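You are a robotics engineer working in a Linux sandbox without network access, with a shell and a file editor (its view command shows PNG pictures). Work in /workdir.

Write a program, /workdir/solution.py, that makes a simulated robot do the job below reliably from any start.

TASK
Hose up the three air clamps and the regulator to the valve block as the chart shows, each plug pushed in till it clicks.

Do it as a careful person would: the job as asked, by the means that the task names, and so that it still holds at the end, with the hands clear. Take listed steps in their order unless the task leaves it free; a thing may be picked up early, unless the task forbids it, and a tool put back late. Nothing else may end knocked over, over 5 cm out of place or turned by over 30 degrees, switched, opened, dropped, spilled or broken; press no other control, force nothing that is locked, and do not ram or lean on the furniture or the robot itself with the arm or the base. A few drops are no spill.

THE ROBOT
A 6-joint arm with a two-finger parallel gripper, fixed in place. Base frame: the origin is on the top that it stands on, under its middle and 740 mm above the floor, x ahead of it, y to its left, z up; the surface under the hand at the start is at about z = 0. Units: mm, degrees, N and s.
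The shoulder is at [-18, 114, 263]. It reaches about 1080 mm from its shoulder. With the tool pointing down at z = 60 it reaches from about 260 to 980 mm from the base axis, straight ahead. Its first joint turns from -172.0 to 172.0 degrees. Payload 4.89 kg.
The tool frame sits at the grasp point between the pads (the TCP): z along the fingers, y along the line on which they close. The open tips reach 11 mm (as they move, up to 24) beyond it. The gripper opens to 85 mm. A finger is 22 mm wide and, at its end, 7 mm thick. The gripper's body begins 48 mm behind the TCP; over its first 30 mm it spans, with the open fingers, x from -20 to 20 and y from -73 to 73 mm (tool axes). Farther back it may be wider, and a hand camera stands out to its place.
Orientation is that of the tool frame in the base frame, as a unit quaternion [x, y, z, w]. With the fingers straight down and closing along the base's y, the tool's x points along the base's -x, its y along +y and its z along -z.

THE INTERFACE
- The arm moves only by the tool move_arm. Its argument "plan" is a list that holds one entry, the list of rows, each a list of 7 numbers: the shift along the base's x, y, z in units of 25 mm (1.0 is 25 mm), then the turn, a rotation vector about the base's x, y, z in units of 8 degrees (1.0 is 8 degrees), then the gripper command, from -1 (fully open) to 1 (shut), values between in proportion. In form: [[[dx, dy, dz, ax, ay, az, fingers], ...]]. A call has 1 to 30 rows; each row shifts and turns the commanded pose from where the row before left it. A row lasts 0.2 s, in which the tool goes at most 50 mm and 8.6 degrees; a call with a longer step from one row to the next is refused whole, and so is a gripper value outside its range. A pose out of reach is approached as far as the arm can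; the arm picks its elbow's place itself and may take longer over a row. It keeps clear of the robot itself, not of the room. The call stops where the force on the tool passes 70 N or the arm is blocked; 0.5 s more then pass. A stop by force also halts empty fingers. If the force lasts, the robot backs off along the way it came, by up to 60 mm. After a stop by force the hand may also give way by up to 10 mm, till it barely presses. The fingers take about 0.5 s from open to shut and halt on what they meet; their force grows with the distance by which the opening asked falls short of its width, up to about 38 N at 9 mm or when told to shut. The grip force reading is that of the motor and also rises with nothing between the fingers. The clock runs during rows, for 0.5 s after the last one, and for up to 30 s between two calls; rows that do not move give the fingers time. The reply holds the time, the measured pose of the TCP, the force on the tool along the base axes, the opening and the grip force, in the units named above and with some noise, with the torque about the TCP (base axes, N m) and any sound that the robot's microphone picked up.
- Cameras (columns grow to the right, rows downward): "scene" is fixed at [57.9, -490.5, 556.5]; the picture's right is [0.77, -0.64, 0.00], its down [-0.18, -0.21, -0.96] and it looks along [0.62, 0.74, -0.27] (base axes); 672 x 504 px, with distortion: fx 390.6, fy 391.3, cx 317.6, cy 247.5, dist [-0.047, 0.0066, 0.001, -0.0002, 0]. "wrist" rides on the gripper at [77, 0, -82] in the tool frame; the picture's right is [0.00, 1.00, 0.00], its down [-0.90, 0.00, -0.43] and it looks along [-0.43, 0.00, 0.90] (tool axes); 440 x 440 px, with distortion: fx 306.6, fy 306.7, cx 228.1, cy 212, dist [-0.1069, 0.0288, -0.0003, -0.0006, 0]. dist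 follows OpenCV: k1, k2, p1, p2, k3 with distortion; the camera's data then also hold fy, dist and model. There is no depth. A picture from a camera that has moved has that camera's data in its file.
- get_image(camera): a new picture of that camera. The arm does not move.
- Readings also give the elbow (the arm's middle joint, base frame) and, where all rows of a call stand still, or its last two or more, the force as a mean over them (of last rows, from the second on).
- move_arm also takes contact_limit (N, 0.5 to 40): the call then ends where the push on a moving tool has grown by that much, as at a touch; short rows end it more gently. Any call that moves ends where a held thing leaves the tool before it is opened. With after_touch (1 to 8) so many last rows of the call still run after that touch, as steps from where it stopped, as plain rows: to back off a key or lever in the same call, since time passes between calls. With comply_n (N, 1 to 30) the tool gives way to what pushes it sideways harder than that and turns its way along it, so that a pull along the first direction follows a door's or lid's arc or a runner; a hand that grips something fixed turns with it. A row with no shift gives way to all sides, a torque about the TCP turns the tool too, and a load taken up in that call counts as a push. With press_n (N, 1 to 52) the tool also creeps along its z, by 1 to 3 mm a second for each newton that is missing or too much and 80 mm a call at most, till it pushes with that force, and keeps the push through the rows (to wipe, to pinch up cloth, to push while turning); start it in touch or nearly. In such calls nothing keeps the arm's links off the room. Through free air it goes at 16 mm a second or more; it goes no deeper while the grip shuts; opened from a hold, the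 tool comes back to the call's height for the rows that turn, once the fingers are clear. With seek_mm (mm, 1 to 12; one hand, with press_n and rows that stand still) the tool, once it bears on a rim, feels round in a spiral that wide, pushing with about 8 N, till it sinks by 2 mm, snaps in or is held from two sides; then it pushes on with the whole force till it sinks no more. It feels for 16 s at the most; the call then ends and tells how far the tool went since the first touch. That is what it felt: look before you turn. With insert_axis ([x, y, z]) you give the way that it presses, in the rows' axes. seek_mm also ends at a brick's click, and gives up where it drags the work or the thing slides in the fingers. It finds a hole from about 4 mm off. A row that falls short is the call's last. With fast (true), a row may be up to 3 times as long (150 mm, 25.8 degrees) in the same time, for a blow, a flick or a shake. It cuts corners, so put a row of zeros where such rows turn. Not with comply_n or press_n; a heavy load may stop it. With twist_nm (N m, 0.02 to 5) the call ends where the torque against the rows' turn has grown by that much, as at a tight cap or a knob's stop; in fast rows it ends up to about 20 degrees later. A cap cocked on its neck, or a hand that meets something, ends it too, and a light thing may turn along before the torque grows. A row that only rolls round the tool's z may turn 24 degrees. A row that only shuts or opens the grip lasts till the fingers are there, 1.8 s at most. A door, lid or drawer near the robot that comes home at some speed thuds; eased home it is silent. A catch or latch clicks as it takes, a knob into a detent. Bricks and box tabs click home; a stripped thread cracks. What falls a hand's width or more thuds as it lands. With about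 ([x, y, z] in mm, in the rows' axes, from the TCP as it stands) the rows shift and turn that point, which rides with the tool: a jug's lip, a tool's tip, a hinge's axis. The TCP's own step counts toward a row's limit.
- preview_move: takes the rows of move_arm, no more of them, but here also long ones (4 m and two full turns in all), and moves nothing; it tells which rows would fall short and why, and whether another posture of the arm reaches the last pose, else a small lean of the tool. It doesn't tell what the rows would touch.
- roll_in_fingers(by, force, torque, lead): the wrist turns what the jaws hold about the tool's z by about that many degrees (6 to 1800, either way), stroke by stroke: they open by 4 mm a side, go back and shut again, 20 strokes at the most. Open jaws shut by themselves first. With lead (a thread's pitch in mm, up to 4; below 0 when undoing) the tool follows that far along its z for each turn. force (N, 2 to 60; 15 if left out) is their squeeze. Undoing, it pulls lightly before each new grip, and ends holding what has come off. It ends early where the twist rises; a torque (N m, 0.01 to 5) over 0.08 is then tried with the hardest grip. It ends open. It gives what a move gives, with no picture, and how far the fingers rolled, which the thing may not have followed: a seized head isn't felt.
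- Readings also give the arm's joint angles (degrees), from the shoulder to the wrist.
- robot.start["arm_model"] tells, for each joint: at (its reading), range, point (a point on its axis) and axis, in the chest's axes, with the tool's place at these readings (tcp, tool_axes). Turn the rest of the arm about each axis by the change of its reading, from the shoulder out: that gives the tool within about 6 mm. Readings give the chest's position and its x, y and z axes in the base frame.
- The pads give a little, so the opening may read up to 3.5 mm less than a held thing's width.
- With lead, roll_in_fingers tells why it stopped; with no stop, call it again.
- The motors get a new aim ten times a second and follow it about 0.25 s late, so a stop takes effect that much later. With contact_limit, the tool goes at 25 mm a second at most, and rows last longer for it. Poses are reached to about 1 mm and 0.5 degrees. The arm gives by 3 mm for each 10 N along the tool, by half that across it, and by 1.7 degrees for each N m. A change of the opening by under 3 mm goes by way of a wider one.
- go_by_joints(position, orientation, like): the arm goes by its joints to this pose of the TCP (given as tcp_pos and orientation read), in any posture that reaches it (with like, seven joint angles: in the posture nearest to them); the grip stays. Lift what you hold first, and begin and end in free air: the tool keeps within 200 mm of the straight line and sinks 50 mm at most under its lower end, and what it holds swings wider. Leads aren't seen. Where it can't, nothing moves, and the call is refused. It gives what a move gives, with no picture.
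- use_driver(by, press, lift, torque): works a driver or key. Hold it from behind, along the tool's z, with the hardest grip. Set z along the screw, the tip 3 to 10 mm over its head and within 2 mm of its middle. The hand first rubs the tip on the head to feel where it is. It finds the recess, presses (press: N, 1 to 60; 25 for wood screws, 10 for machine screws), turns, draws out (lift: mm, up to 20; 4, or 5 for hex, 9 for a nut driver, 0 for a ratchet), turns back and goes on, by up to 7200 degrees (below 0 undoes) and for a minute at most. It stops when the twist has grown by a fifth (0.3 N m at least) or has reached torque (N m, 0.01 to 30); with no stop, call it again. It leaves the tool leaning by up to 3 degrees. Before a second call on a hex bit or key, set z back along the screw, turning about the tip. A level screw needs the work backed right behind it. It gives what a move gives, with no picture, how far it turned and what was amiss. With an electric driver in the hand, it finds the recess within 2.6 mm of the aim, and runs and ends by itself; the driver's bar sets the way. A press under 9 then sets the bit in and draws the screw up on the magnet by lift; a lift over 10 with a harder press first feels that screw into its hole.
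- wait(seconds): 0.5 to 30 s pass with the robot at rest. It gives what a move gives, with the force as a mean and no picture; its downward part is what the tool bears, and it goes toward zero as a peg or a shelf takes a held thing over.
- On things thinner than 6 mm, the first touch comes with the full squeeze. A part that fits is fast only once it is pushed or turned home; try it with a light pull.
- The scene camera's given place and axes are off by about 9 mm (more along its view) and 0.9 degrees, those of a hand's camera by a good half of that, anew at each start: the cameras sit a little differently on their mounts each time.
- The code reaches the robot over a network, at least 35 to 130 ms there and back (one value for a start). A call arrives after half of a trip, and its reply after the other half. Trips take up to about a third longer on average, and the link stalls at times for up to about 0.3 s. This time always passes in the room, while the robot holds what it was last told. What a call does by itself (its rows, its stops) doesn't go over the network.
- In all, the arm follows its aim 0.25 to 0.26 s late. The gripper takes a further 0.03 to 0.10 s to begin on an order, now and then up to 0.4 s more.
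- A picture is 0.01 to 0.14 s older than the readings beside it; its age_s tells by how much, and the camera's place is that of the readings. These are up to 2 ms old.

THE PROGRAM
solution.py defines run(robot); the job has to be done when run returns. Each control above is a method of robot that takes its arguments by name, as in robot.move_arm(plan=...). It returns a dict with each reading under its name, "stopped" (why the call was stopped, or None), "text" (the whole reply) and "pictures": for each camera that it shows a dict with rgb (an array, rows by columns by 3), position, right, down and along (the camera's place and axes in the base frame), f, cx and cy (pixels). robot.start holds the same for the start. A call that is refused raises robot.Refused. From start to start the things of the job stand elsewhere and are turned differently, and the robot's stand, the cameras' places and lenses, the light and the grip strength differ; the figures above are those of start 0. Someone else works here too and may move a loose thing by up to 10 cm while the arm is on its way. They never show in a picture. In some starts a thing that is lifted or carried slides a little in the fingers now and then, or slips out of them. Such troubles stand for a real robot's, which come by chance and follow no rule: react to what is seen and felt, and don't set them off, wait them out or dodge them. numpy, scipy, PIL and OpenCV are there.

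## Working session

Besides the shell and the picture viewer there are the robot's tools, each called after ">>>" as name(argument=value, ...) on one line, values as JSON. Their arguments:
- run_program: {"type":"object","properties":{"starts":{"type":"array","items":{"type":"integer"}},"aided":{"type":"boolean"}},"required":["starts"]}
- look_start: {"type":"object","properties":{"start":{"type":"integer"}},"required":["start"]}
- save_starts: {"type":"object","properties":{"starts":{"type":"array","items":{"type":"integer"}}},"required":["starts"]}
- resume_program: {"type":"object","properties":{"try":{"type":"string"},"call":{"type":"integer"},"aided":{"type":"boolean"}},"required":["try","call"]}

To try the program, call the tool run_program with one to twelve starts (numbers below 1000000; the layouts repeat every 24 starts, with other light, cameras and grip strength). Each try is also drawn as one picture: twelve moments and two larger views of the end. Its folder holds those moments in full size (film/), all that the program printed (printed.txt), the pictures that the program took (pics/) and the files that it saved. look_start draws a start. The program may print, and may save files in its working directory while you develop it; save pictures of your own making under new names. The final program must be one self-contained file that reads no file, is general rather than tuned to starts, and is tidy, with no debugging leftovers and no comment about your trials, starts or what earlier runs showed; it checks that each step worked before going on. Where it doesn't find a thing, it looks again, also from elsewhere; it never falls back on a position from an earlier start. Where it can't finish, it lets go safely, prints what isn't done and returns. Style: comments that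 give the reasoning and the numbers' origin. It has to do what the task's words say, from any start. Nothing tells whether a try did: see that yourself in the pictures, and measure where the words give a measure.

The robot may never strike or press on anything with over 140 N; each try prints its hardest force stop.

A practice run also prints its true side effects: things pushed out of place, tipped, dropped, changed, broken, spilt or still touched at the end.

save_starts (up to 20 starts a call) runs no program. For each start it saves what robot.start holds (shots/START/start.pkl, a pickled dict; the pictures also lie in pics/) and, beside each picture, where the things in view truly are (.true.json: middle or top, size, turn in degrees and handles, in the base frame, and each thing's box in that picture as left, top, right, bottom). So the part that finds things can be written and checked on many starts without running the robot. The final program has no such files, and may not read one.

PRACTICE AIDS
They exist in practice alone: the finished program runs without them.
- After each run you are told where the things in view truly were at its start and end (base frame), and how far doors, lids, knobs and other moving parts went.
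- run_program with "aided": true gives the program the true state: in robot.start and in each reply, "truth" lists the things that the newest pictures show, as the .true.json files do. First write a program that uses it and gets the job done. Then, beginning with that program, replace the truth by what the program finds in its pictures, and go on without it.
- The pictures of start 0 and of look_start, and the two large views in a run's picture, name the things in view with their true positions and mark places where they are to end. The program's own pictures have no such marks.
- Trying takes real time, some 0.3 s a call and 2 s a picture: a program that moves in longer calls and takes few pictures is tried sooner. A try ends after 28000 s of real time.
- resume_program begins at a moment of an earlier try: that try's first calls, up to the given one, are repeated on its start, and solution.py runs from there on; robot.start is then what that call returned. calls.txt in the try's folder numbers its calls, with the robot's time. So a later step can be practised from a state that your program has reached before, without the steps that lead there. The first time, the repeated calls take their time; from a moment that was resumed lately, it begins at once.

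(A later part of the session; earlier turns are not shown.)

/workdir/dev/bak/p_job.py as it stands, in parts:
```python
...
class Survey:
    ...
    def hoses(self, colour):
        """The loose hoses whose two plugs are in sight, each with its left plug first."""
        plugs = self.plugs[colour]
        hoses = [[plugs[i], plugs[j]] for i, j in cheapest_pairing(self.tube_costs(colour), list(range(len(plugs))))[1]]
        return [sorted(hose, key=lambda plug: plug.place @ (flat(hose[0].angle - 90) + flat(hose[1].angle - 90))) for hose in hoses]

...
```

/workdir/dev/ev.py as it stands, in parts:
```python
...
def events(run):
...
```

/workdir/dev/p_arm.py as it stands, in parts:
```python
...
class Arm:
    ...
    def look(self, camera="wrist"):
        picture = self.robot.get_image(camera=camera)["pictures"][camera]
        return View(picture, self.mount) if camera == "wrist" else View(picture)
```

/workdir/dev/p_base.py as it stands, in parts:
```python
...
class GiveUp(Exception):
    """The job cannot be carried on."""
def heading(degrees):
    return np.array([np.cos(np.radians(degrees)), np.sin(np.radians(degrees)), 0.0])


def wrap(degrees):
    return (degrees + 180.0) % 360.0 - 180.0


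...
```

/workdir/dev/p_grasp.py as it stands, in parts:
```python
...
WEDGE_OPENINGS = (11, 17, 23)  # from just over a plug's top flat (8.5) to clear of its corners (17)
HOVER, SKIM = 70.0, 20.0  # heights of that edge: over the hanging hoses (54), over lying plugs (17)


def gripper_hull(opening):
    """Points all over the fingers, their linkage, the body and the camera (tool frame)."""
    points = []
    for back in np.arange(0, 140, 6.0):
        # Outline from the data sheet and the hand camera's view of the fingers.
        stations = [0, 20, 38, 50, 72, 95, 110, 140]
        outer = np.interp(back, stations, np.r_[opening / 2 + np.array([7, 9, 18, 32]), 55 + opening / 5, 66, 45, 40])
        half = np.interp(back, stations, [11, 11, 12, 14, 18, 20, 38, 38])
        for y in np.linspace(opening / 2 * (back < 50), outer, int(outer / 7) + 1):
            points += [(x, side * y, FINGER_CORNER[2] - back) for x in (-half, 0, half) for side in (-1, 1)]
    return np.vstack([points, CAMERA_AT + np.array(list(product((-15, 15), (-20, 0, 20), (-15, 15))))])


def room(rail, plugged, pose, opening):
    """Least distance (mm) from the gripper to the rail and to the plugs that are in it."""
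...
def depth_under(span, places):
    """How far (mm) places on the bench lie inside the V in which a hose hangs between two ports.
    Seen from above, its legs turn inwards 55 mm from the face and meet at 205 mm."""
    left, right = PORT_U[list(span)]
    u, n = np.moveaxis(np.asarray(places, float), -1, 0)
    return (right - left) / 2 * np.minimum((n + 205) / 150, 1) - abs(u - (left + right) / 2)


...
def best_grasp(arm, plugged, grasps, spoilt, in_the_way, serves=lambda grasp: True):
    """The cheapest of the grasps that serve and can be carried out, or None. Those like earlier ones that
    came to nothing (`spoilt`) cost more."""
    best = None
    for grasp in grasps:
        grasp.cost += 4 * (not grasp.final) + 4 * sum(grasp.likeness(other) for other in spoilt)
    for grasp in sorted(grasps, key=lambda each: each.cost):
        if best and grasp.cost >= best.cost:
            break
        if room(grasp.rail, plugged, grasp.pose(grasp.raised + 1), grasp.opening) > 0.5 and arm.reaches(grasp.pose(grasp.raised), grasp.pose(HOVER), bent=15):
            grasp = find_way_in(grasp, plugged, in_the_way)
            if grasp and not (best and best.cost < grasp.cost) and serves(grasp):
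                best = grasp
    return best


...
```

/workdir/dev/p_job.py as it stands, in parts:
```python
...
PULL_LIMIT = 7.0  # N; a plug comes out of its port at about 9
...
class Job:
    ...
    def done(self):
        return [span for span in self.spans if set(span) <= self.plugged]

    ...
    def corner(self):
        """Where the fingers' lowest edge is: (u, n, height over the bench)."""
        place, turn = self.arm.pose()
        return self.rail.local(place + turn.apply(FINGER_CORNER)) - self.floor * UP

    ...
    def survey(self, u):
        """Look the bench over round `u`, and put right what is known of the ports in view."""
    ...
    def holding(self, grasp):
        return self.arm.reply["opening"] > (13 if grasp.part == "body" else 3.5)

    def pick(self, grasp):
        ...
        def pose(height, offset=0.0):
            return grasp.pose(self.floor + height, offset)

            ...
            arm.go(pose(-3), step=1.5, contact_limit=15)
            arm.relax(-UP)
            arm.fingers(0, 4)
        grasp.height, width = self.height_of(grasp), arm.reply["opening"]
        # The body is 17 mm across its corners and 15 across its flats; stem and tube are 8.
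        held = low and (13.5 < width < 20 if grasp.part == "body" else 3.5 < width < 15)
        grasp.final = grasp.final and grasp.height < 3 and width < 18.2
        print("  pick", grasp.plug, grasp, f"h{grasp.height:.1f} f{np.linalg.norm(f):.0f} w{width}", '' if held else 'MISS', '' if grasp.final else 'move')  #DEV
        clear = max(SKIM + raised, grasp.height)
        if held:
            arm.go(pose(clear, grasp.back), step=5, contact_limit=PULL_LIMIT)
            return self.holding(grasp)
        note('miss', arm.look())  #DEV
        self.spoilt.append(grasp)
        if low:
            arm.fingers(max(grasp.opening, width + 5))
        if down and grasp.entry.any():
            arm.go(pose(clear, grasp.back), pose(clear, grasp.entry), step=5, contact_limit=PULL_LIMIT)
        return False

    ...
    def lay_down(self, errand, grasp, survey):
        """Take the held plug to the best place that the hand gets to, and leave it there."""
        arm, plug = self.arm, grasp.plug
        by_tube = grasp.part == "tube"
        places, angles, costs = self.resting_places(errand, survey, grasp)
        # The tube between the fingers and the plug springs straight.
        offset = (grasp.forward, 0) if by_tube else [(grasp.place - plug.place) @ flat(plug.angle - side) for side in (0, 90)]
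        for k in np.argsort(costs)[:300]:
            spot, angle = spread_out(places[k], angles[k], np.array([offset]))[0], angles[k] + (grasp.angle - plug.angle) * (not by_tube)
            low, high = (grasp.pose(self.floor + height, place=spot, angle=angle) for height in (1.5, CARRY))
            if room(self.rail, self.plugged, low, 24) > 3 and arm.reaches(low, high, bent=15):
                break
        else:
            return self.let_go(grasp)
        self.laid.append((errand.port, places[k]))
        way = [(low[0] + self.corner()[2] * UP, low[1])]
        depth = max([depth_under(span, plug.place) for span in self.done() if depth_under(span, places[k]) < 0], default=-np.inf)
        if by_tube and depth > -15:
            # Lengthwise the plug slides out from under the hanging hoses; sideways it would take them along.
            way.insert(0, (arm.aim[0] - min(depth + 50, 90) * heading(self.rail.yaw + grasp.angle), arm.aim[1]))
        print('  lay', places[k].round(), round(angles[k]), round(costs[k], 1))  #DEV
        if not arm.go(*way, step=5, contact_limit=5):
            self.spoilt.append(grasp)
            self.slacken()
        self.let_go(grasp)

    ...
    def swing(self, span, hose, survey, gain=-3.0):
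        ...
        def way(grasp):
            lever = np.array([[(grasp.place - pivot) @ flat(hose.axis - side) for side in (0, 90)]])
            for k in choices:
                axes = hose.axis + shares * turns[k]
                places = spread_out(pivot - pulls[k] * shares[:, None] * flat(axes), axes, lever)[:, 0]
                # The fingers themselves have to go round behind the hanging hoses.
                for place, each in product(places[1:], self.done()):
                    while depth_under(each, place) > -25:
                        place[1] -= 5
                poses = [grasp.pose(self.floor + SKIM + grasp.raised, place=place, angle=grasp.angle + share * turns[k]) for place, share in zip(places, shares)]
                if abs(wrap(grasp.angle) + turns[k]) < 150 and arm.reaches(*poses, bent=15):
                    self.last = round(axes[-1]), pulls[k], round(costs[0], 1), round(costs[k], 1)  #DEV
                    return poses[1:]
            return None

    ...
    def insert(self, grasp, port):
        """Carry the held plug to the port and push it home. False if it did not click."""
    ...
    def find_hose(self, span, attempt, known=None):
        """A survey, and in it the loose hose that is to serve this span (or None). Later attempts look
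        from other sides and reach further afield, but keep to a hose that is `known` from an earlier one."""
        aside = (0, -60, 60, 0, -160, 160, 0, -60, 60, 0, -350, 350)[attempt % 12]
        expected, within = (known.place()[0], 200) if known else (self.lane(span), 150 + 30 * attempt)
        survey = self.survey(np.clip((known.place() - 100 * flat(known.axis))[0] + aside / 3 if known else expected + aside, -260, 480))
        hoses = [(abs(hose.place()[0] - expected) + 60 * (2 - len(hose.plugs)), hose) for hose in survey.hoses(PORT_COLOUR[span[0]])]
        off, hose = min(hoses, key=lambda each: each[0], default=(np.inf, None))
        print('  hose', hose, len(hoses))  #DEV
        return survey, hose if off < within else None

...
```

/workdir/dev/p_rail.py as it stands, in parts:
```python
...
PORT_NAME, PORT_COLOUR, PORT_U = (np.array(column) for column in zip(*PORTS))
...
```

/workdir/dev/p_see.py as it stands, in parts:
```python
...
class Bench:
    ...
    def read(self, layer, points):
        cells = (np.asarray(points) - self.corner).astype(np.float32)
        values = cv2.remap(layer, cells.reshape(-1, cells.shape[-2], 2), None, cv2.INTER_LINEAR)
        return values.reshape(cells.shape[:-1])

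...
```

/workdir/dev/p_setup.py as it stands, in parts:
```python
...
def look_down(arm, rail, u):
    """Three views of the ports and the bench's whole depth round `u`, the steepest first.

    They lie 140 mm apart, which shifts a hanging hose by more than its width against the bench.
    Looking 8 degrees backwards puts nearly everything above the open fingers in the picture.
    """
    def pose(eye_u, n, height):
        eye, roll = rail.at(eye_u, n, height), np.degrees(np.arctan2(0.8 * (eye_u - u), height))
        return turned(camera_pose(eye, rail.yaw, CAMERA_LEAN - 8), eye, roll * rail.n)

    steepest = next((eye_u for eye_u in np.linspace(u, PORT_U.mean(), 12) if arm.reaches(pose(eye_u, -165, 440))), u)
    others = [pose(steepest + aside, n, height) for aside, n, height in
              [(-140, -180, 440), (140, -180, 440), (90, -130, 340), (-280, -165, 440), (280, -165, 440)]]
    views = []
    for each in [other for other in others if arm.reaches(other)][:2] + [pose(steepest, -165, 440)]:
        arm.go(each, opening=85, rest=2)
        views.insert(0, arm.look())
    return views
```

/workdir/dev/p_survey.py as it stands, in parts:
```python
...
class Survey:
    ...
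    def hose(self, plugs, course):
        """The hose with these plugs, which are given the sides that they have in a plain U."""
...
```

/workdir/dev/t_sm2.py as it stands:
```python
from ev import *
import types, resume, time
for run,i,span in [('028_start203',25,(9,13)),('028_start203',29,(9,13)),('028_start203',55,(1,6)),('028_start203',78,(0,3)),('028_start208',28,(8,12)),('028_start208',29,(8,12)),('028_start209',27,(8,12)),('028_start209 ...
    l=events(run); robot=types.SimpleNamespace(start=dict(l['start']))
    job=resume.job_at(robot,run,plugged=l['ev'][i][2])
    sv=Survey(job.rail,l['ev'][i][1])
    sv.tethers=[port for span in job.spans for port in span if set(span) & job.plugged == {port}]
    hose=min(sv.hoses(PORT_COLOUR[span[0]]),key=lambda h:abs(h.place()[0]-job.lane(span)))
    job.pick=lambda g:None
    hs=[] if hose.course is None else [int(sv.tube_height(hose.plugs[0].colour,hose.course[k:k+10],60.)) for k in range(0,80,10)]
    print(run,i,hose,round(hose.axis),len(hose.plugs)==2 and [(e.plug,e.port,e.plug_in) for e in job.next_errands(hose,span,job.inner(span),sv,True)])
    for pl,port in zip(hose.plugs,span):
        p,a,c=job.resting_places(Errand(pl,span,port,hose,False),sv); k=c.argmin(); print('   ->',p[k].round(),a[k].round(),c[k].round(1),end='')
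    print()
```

```bash
cd /workdir/dev; python3 - <<'E'
def sub(f,a,b):
    s=open(f).read(); assert s.count(a)==1,(f,a); open(f,'w').write(s.replace(a,b))
sub('p_job.py','''        clear = max(SKIM + raised, grasp.height)
        if held:
            arm.go(pose(clear, grasp.back), step=5, contact_limit=PULL_LIMIT)
            return self.holding(grasp)
''','''        if held:
            arm.go(pose(SKIM + max(raised, grasp.height), grasp.back), step=5, contact_limit=PULL_LIMIT)
            return self.holding(grasp)
''')
sub('p_job.py','''        if down and grasp.entry.any():
''','''        if down and grasp.entry.any():
            clear = max(SKIM + raised, grasp.height)
''')
sub('p_job.py','''        way = [(low[0] + self.corner()[2] * UP, low[1])]
''','''        # In the open it is carried high enough to clear a plug that lies on a heap, too.
        lift = 15 * (not by_tube and not grasp.way_out.any() and all(depth_under(span, plug.place) < -30 for span in self.done()))
        way = [(arm.aim[0] + lift * UP, arm.aim[1]), (low[0] + (self.corner()[2] + lift) * UP, low[1])]
''')
sub('p_job.py','''            way.insert(0, (arm.aim[0] - min(depth + 50, 90) * heading(self.rail.yaw + grasp.angle), arm.aim[1]))''',
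'''            way[0] = arm.aim[0] - min(depth + 50, 90) * heading(self.rail.yaw + grasp.angle), arm.aim[1]''')
sub('p_job.py','''        hoses = [(abs(hose.place()[0] - expected) + 60 * (2 - len(hose.plugs)), hose) for hose in survey.hoses(PORT_COLOUR[span[0]])]
''','''        hoses = [(abs(hose.place()[0] - expected) + 60 * (2 - len(hose.plugs)), hose) for hose in survey.hoses(PORT_COLOUR[span[0]])]
        for place in [place for port, place in self.laid if port in span][-1:]:
            hoses += [(np.linalg.norm(plug.place - place), hose) for _, hose in hoses for plug in hose.plugs if np.linalg.norm(plug.place - place) < 40]
''')
sub('p_job.py','''if abs(wrap(grasp.angle) + turns[k]) < 150 and''','''if abs(wrap(grasp.angle) + turns[k]) < WIDEST_HEADING and''')
sub('p_job.py','''            if room(self.rail, self.plugged, low, 24) > 3 and arm''','''            if abs(wrap(angle)) < WIDEST_HEADING and room(self.rail, self.plugged, low, 24) > 3 and arm''')
sub('p_grasp.py','''over lying plugs (17)
''','''over lying plugs (17)
WIDEST_HEADING = 135.0  # from facing the rail; beyond it the shorter way back could wind the wrist to its stop
''')
sub('p_grasp.py','''    best = None
    for grasp in grasps:
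''','''    best, grasps = None, [grasp for grasp in grasps if abs(wrap(grasp.angle)) < WIDEST_HEADING]
    for grasp in grasps:
''')
sub('p_grasp.py','''the body and the camera (tool frame)."""
    points = []
    for back in np.arange(0, 140, 6.0):''','''the body, the wrist and the camera (tool frame)."""
    points = []
    for back in np.r_[0:140:6, 165:320:30]:''')
sub('p_grasp.py','''55 + opening / 5, 66, 45, 40])
        half = np.interp(back, stations, [11, 11, 12, 14, 18, 20, 38, 38])''','''55 + opening / 5, 66, 45, 45])
        half = np.interp(back, stations, [11, 11, 12, 14, 18, 20, 38, 45])''')
sub('p_setup.py','''        views.insert(0, arm.look())
    return views''','''        views.insert(0, arm.look())
    if len(views) < 3 or np.linalg.norm(views[0].at - views[1].at) < 30:
        raise GiveUp("the arm does not get to where it can see the bench")
    return views''')
E
sed -i 's/^    sv=Survey(job.rail/    sv=Survey(job.rail/' t_sm2.py; python3 t_sm2.py | tail -2 | cut -c1-200; cat > t_lookdown.py <<'E'
from ev import *
m=1e9
for d in sorted(glob.glob('/workdir/runs/03[12]*/log.pkl')):
    run=d.split('/')[-2]
    if '281' in run: continue
    l=events(run); ds=[(np.linalg.norm(e[1][0].at-e[1][1].at),len(e[1])) for e in l['ev'] if e[0]=='top']
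    print(run,np.min(ds,0).round(),end='; ')
E
python3 t_lookdown.py; python3 brief.py 032_start275 032_start268 032_start278 032_start265 | cut -c1-230
```

```text
028_start192 8 [y(56,-148,47|0.98), y(38,-174,72|0.98)]X1 59 [(y(38,-174,72|0.98), 7, False), (y(56,-148,47|0.98), 2, False)]
   -> [ -64. -180.] 44.0 2.2   -> [  6. -62.] 29.0 3.5
031_start216 [139.   3.]; 031_start224 [139.   3.]; 031_start227 [139.   3.]; 031_start228 [138.   3.]; 031_start230 [139.   3.]; 031_start232 [137.   3.]; 031_start233 [138.   3.]; 031_start238 [135.   3.]; 031_start240 [135.   3.]; 031_start251 [140.   3.]; 031_start256 [139.   3.]; 031_start257 [136.   3.]; 032_start264 [138.   3.]; 032_start265 [138.   3.]; 032_start266 [140.   3.]; 032_start267 [137.   3.]; 032_start268 [134.   3.]; 032_start269 [136.   3.]; 032_start275 [138.   3.]; 032_start276 [135.   3.]; 032_start278 [137.   3.]; 032_start279 [140.   3.]; 032_start280 [135.   3.]; == 032_start275

#0 s421 hose [y(445,-98,-47), y(426,-84,-30)]X0 2; 
#1 s320 hose [b(310,-108,29), b(344,-92,29)] 2; 
#2 s-187 hose [r(-270,-179,50), r(-247,-153,54)] 1 swing 52 25 0.0 7.9 2.9 pick r(-270,-179,50) [tube a-175 l10 y-0 r0.0 o26 c6.2] h5.7 f3 w5.3 move; 
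#3 s-200 hose [r(-277,-170,25), r(-238,-156,26)] 1; 
#4 s-86 hose [b(-152,-114,-8), b(-174,-116,15)]X0 2; 
#5 s16 hose [y(-30,-110,4), y(17,-108,3)] 2; #6 1A b(103,-92,-19); 
#9 s146 mate (b(162,-70,-40), 19, 7) 92; #10 1B y(202,-83,-10); #13 ORANGE OPEN y(236,-82,-49); #16 ORANGE CLOSE b(161,-70,-40); 
#19 s320 hose [b(310,-108,28), b(344,-92,29)] 1 pick b(310,-108,26) [body a-6 l45 o30 e[ 5. -2.] x[21. -6.] c1.3] h0.6 f1 w17.2 3A r0 False home True; #22 WHITE CLOSE b(344,-66,-38); 
#25 s421 hose [y(456,-93,-65), y(468,-111,-62)] 1 legs 5.0 38.0 wedge 7.9 f6 wedge 7.7 f4 pick y(465,-113,-65) [body! a-6 l45 o23 c10.6] h7.4 f1 w17.2 move lay [420. -55.] -28 2.2; 
#27 s352 hose [y(415,-32,-44), y(426,-42,-38)] 1 legs 6.0 41.0 options None [tube a-58 l35.0 o24 z7 c13.7] swing -43 0 0.0 17.5 0.1 pick y(426,-42,-38) [tube a-68 l10.0 o25 z9 c13.6] h7.0 f7 w5.4 move; 
#29 s373 hose [y(358,-33,5), y(448,-55,-26)] 1 legs 44.0 3.0 level h4.5 w17.4 pick y(358,-36,-5) [body a-6 l45 o30 z7 slant e[ -6. -20.] x[ -6. -16.] c2.2] h1.6 f4 w17.3 3B r0 False| True; 
#33 s326 mate (y(370,-86,-49), 28, 8) 100 pick y(369,-87,-47) [body a-6 l45 o30 e[ 8. -9.] c1.6] h1.0 f3 w17.6 WHITE OPEN r0 False| True; 
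#37 s16 hose [y(-30,-110,4), y(16,-108,4)] 1 pick y(17,-108,1) [body a-6 l45 o30 c0.0] h0.8 f1 w17.6 2B r0 False| True; #41 GREEN OPEN y(-20,-96,53); 
#44 s-86 hose [b(-152,-114,-10), b(-174,-116,14)]X0 1 options [body! a8 l45 o23 c11.3] [tube a-134 l10 y4 r0.0 o26 z1 c14.4] swing 2 15 0.0 3.9 2.4 pick b(-174,-116,14) [tube a-167 l10 y-3 r0.0 o26 c4.7] h0.2 f1 w5.2 move; 
#46 s-180 hose [b(-149,-110,2), b(-172,-120,27)]X0 1 wedge 1.7 f2 wedge -0.3 f5 pick b(-149,-110,4) [body! a8 l45 o23 c10.4] h1.8 f0 w17.7 move lay [-237. -94.] 18 0.9; 
#48 s-117 hose [b(-239,-94,16), b(-181,-77,16)] 1 pick b(-181,-78,17) [body a-6 l45 o30 c0.0] h0.4 f1 w17.3 stopped [-180. -83. 19.] [-0. -0. 0.]; 
#50 s-181 hose [b(-238,-94,18), b(-182,-75,14)] 1 pick b(-182,-76,15) [body a-6 l45 o30 c0.0] h0.1 f1 w16.9 carry stopped row 1: the held thing left the tool; the commande [-181. -80. 68.]; 
#53 s-234 hose [b(-241,-88,20), b(-194,-68,21)] 1 pick b(-192,-68,20) [body a-5 l45 y10 r0 o35 c2.7] h0.6 f1 w17.4 2A r0 False| True; 
#57 s-2 mate (b(-95,-64,49), 21, 21) 80 pick b(-94,-64,47) [body a-6 l45 o30 c0.0] h35.9 f8 w30.2 MISS move; #60 GREEN CLOSE b(-93,-64,49); #63 P r(-120,-157,70); #66 REGULATOR OUT r(-178,-176,79); 
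#69 s360; 
#70 s150; 
#71 s-80 reseat 2 1.5 True ['snap', 'snap'] 15; 
#72 s-80 All 7 hoses are connected as the chart shows, and every plug has clicked. RESULT 14 1380.0 ['thud'] ; 
== 032_start268

#0 s421 hose [y(448,-80,-8), y(495,-85,-8)] 2; 
#1 s320 hose [b(322,-63,7), b(368,-57,6)] 2; 
#2 s-187 hose [r(-262,-212,31), r(-133,-183,-3)] 1; 
#3 s-86 hose [b(-150,-73,-4), b(-101,-82,-2)] 2; 
#4 s16 hose [y(-1,-51,-15), y(45,-62,-14)] 2; #5 1A b(114,-106,34); 
#8 s146 mate (b(126,-30,-4), 22, 8) 94; #9 ORANGE OPEN y(247,-112,-47); 
#12 s146 mate (b(151,-26,32), 27, 13) 94 pick b(152,-28,32) [body a-6 l45 o30 x[-8. -8.] c0.0] h0.2 f1 w17.3 ORANGE CLOSE r0 False home True; 
#15 s211 mate (y(218,-26,28), 17, 8) 89 level h5.4 w17.2 pick y(218,-28,19) [body a-6 l45 o30 z7 x[ 0. -12.] c0.0] h0.8 f1 w17.2 1B r0 False home True; 
#18 s320 hose [b(322,-63,8), b(369,-57,7)] 1 legs 4.0 4.0 pick b(322,-64,8) [body a-6 l45 o30 e[ 1. -4.] x[ 1. -24.] c1.2] h10.9 f5 w11.7 MISS move stopped [321. -70. 26.] [-1. -3. -1.]; 
#21 s338 hose [b(323,-64,5), b(369,-57,7)] 1 legs 3.0 3.0 pick b(324,-64,4) [body a-5 l45 y-10 r0 o35 e[ 4. -0.] x[ 8. -16.] c3.9] h1.0 f1 w18.2 move lay [ 291. -144.] 18 3.5; #23 3A b(288,-138,16); #26 WHITE CLOSE b(348,-103,-56)
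#29 s421 hose [y(447,-80,-8), y(494,-85,-8)] 1 pick y(448,-81,-4) [body a-5 l45 y-20 r0 o39 e[-2. -4.] c4.0] h1.1 f1 w17.7 3B r0 False| True; 
#33 s326 mate (y(386,-106,-57), 32, 12) 100 pick y(384,-107,-57) [body a-6 l45 o30 e[-3. -2.] c1.2] h1.7 f1 w16.5 WHITE OPEN r-20 False| True; 
#37 s16 hose [y(-1,-51,-14), y(44,-62,-14)] 1 legs 4.0 4.0 pick y(45,-63,-16) [body a-6 l45 o30 e[ 4. -1.] c1.2] h1.9 f9 w17.9 carry stopped row 11: the force on the tool changed by as much [ 85. -59. 67.]; 
#40 s-22 hose [y(0,-51,-15), y(23,-57,-4)] 1 legs 4.0 4.0 wedge 4.6 f1 wedge 0.3 f4 pick y(22,-58,-5) [body! a-6 l45 o23 e[-0. -4.] c8.6] h1.3 f1 w17.3 2B r0 OK; 
#43 s34 mate (y(6,-56,36), 7, 7) 80 pick y(6,-57,35) [body a-6 l45 o30 c0.0] h0.7 f4 w17.2 GREEN OPEN r0 False| False home True; 
#47 s-86 hose [b(-150,-72,-3), b(-101,-82,-2)] 1 pick b(-101,-82,-2) [body a-6 l45 o30 c0.0] h0.8 f1 w17.1 2A r0 BAD lay [-85. -82.] -9 0.5; 
#50 s-156 hose [b(-71,-70,-8), b(-94,-72,22)]X1 1 legs 11.0 11.0 wedge 7.9 f3 wedge 7.7 f4 pick b(-94,-73,22) [body! a-6 l45 o23 c8.8] h7.8 f0 w17.1 move lay [ 114. -192.] -38 4.8 stopped [ 92. -185. 21.] [ 0. 1. -1.]; 
#52 s-46 hose [b(97,-192,-38,z19)] 1; 
#53 s-66 hose [b(98,-192,-38,z19)] 1; 
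#54 s-119 hose [b(98,-191,-37,z19)] 1; 
#55 s-13 hose [b(97,-192,-39,z19)] 1; 
#56 s-66 hose [b(98,-191,-38,z19)] 1; 
#57 s-86 hose [b(98,-192,-38,z19)] 1; 
#58 s-46 hose [b(97,-192,-39,z19)] 1; 
#59 s-66 hose [b(98,-192,-38,z19)] 1; 
#60 s-183 hose [b(100,-190,-37,z19)] 1; 
#61 s51 hose [b(97,-192,-39,z19)] 1; 
#62 s-66 hose [b(98,-191,-39,z19)] 1; 
#63 s-86 hose [b(98,-192,-38,z19)] 1; 
#64 s-46 hose [b(98,-192,-38,z19)] 1; 
#65 s-66 hose [b(98,-192,-38,z19)] 1; 
#66 s-119 hose [b(98,-191,-37,z19)] 1; 
#67 s-13 hose [b(97,-192,-39,z19)] 1; 
#68 s-187 hose [r(-188,-206,17), r(11,-264,-50)] 1 pick r(10,-264,-50) [body a-11 l45 y-10 r0 o32 c6.1] h0.9 f1 w17.6 move lay [ -29. -200.] -17 0.8; 
#70 s-137 hose [r(-188,-204,22), r(-31,-198,-21)] 1 pick r(-32,-198,-22) [body a-11 l45 y-10 r0 o35 c5.3] h0.5 f1 w17.7 move lay [-103. -190.] 1 0.8; 
#72 s-85 hose [r(-188,-202,17), r(-95,-190,-4)] 1 pick r(-96,-189,-2) [body a1 l45 y10 r0 o35 c5.4] h1.4 f0 w17.1 move lay [-151. -142.] 5 0.9; 
#74 s-129 hose [r(-210,-168,27), r(-146,-142,15)] 1 pick r(-146,-142,16) [body a-11 l45 y-10 r0 o35 c5.3] h1.3 f0 w17.2 move lay [-130. -86.] 5 1.5; #76 P r(-128,-90,4); 
#79 s-110 mate (r(-187,-115,61), 9, 9) 80 wedge 1.4 f1 wedge 0.5 f5 pick r(-186,-116,61) [body! a-6 l45 o23 c4.6] h0.4 f1 w16.9 REGULATOR OUT r0 OK; 
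#82 s360; 
#83 s150; 
#84 s-80; #85 2A b(51,-84,-56); 
#88 s-2 mate (b(-56,-58,44), 13, 13) 80 pick b(-55,-58,44) [body a-5 l45 y-10 r0 o35 e[-17. -11.] c5.6] h21.5 f5 w0.2 MISS move; 
#91 s58 mate (b(-40,-50,40), 11, 11) 80 options [body a-5 l45 y-20 r0 o39 e[-34. -11.] x[-38. -11.] c15.4] [tube a-213 l10 y15 r0.0 o22 c16.3] pick b(-39,-50,38) [body a-5 l45 y-20 r0 o39 e[-34. -11.] x[-38. -11.] c15.4] h2.1 f2 w
#97 s360; 
#98 s150; 
#99 s-80 All 7 hoses are connected as the chart shows, and every plug has clicked. RESULT 14 1744.0 [] ; 
== 032_start278

#0 s421 hose [y(436,-118,-10), y(482,-126,-10)] 2; 
#1 s320 hose [b(298,-75,-20), b(344,-91,-22)] 2; 
#2 s-187 hose [r(-246,-120,-26), r(-212,-136,-21)] 1; 
#3 s-86 hose [b(-122,-62,-28), b(-80,-78,-28)] 2; 
#4 s16 hose [y(0,-140,7), y(47,-134,8)] 2; #5 1A b(107,-86,12); 
#8 s146 mate (b(146,-57,-34), 31, 7) 103; 
#9 s218 hose [y(232,-78,0), y(208,-84,28)]X1 3 wedge 7.4 f6 wedge 7.1 f6 pick y(209,-84,25) [body! a-6 l45 o23 c7.0] h7.8 f0 w16.6 move lay [304. -76.] -4 5.1; 
#11 s225 hose [y(304,-74,-18)] 3; 
#12 s265 hose [y(304,-74,-18)] 3 options [body! a-6 l45 o23 c14.0] [tube a-86 l35 y-2 r0.0 o26 e[-8. 3.] x[0. 0.] c14.1] wedge 7.8 f4 wedge 7.6 f4 pick y(306,-76,-23) [body! a-6 l45 o23 c14.0] h10.2 f1 w12.9 MISS move; 
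#15 s245 hose [y(277,-70,-10), y(300,-75,-5)] 3 options [body! a-12 l45 o23 c11.9] [tube a-46 l10 y-0 r0.0 o26 c11.5] pick y(277,-70,-10) [tube a-46 l10 y-0 r0.0 o26 c11.5] h1.1 f1 w5.3 move lay [253. -70.] 2 0.8; #17 ORANGE OPEN 
#23 s211 mate (y(246,-30,11), 40, 8) 112 pick y(247,-31,10) [body a-5 l45 y-10 r0 o35 slant e[ 0. -20.] c1.7] h2.5 f2 w17.8 1B r0 False| False home True; 
#27 s320 hose [b(331,-85,-73), b(342,-106,-63)] 1 legs 9.0 16.0 swing -67 -10 0.0 26.7 1.0 pick b(342,-106,-63) [tube a-86 l35.0 o26 e[4. 2.] x[0. 0.] c11.8] h2.4 f1 w5.2 move; 
#28 s224 hose [b(361,-61,-58), b(368,-79,-40)] 2 legs 7.0 40.0 wedge 7.4 f4 wedge 7.4 f5 pick b(367,-81,-43) [body! a-6 l45 o23 c8.6] h7.6 f1 w15.3 move lay [344. -47.] -28 11.2; 
#30 s302 hose [b(324,-30,-51), b(331,-50,-28)] 1 legs 6.0 25.0 swing -46 0 30.0 26.4 1.9 pick b(331,-50,-28) [tube a-113 l35 y-32 r0.0 o26 z2 e[-3. -2.] x[0. 0.] c10.2] h0.4 f2 w5.2 move; 
#31 s255 hose [b(323,-25,-44), b(338,-39,-7)] 1 legs 40.0 59.0 options None [tube a-56 l35 y3 r0.0 o26 e[6. 0.] x[0. 0.] c12.9] swing -36 -5 0.0 20.1 1.0 pick b(338,-39,-7) [tube a-120 l10 y-70 r0.0 o26 z4 c7.9] h1.7 f1 w5.3 move;
#33 s219 hose [b(328,-21,-47|0.84), b(344,-30,0)] 2 legs 40.0 55.0 options [body a-12 l35 y30 r-6 o42 e[-2. 4.] x[2. 4.] c14.9] [tube a-65 l35 y6 r0.0 o26 e[6. 0.] x[0. 0.] c13.1] swing -35 0 0.0 18.0 0.7 pick b(344,-30,0) [tube a
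#35 s333 hose [b(374,-58,-163|0.77), b(365,-30,-25)]X0 1 legs 47.0 10.0 wedge 14.6 f4 wedge 0.2 f4 level h1.1 w17.6 pick b(374,-58,-8) [body! a-6 l45 o23 z7 c5.0] h0.4 f1 w17.0 carry stopped row 8: the force on the tool changed by
#38 s293 hose [b(366,-99,-74|0.80), b(402,-170,-65)] 1 legs 59.0 11.0 level h8.4 w15.1 pick b(364,-100,-74) [body a-6 l45 o30 z7 c0.0] h2.0 f3 w14.9 3A r0 False home True; #41 WHITE CLOSE b(400,-170,-64); #44 3B y(438,-118,-9); 
#47 s326 mate (y(409,-72,-46), 17, 12) 85 pick y(408,-74,-47) [body a-6 l45 o30 c0.0] h1.5 f2 w17.1 WHITE OPEN r-20 False home True; #50 2B y(48,-134,8); #53 GREEN OPEN y(-1,-112,56); #56 2A b(-80,-78,-28); #59 GREEN CLOSE b(-47,-
#68 s360 reseat 7 1.5 True ['snap', 'snap'] 14; 
#69 s360; 
#70 s150; 
#71 s-80 All 7 hoses are connected as the chart shows, and every plug has clicked. RESULT 14 1541.3 [] ; 
== 032_start265

#0 s421 hose [y(434,-92,28), y(475,-69,28)] 2; 
#1 s320 hose [b(302,-72,-31), b(343,-93,-31)] 2; 
#2 s-187 hose [r(-216,-161,6), r(-169,-156,7)] 1; 
#3 s-86 hose [b(-100,-164,22), b(-78,-153,32)] 2; 
#4 s16 hose [y(5,-116,-8), y(49,-122,-9)] 2 pick y(5,-116,-8) [body a-6 l45 o30 c4.0] h0.4 f1 w17.1 move lay [-35. -76.] 3 1.5; 
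#6 s-9 hose [y(-34,-76,2), y(58,-94,-15)] 2; #7 1A b(102,-62,2); 
#10 s146 mate (b(144,-48,-29), 21, 7) 94; 
#11 s218 hose [y(192,-94,-8), y(217,-103,2)] 3 wedge 0.5 f3 wedge 0.3 f4 pick y(191,-95,-8) [body! a-6 l45 o23 c4.6] h0.6 f1 w17.4 1B r0 OK; #14 ORANGE OPEN y(237,-68,-42); #17 ORANGE CLOSE b(142,-48,-29); 
#20 s320 hose [b(310,-76,-46), b(338,-113,-57)] 1 legs 34.0 10.0 pick b(310,-77,-48) [body a-6 l45 o30 e[ 5. -6.] c1.4] h4.6 f4 w0.2 MISS move; 
#23 s223 hose [b(283,-56,-36), b(335,-102,-44)] 2 legs 13.0 6.0 swing -41 0 0.0 12.8 0.5 pick b(335,-102,-44) [tube a-166 l10 y2 r0.0 o26 c4.7] h1.2 f1 w5.1 move; 
#24 s263 hose [b(229,-82,14), b(352,-80,-11)] 1 legs 16.0 5.0 pick b(229,-83,14) [body a-6 l45 o30 c0.0] h0.4 f1 w17.3 3A r0 False home True; 
#27 s290 mate (b(349,-39,-35), 10, 10) 80 pick b(348,-41,-34) [body a-5 l45 y10 r0 o35 slant e[-10. -22.] c2.9] h2.9 f6 w18.1 WHITE CLOSE r0 BAD lay [ 349. -103.] -52 1.3; 
#30 s230 mate (b(374,-54,-44), 29, 9) 100 pick b(373,-55,-42) [body a-5 l45 y10 r0 o35 c0.7] h1.1 f3 w18.3 move lay [ 382. -166.] -71 2.9; #32 WHITE CLOSE b(408,-121,-67); #35 3B y(434,-91,28); #38 WHITE OPEN y(410,-89,-44); #41 2
#47 s-86 hose [b(-72,-186,64), b(-58,-145,68)] 1 legs 6.0 11.0 swing 67 0 0.0 12.5 1.6 pick b(-72,-186,64) [tube a-167 l10 y3 r0.0 o26 c4.7] h1.1 f0 w5.4 move; 
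#48 s8 hose [b(-102,-163,10), b(24,-167,-18)] 1 legs 4.0 7.0 pick b(24,-166,-18) [body a8 l45 o30 c5.6] h0.5 f1 w17.1 move lay [ -48. -175.] 0 1.4 stopped [ -48. -167. 5.] [2. 4. 2.]; 
#50 s-25 hose [b(-100,-168,0), b(-35,-175,-8)] 1 wedge 2.7 f0 wedge 0.1 f5 pick b(-34,-174,-8) [body! a-6 l45 o23 x[ 0. -4.] c6.4] h0.7 f1 w17.4 2A r0 False| False| False lay [ 93. -199.] -26 1.5; 
#56 s-76 hose [b(-44,-164,5), b(90,-199,-31)] 1 legs 4.0 4.0 pick b(-44,-164,6) [body a-6 l45 o27 e[ 0. -4.] x[-8. -4.] c6.2] h1.0 f1 w16.8 move lay [ -68. -156.] 5 0.4; 
#58 s-55 hose [b(-70,-153,5), b(89,-198,-37)] 1 legs 5.0 5.0 pick b(89,-198,-36) [body a-6 l45 o30 c0.0] h1.0 f1 w17.5 2A r0 False| True; #62 GREEN CLOSE b(-60,-135,66); #65 P r(-169,-156,6); #68 REGULATOR OUT r(-184,-134,65); 
#71 s360; 
#72 s150; 
#73 s-80 All 7 hoses are connected as the chart shows, and every plug has clicked. RESULT 14 1485.8 [] ; 
```

```bash
cd /workdir/dev; cat > sub.py <<'E'
def sub(f,a,b):
    s=open(f).read(); assert s.count(a)==1,(f,a,s.count(a)); open(f,'w').write(s.replace(a,b))
E
python3 - <<'E'
from sub import sub
sub('p_job.py','(known.place()[0], 200) if known','(known.place()[0], 200 + 10 * attempt) if known')
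E
python3 t_sm2.py | tail -1
```

```text
   -> [ -64. -180.] 44.0 2.2   -> [  6. -62.] 29.0 3.5
```

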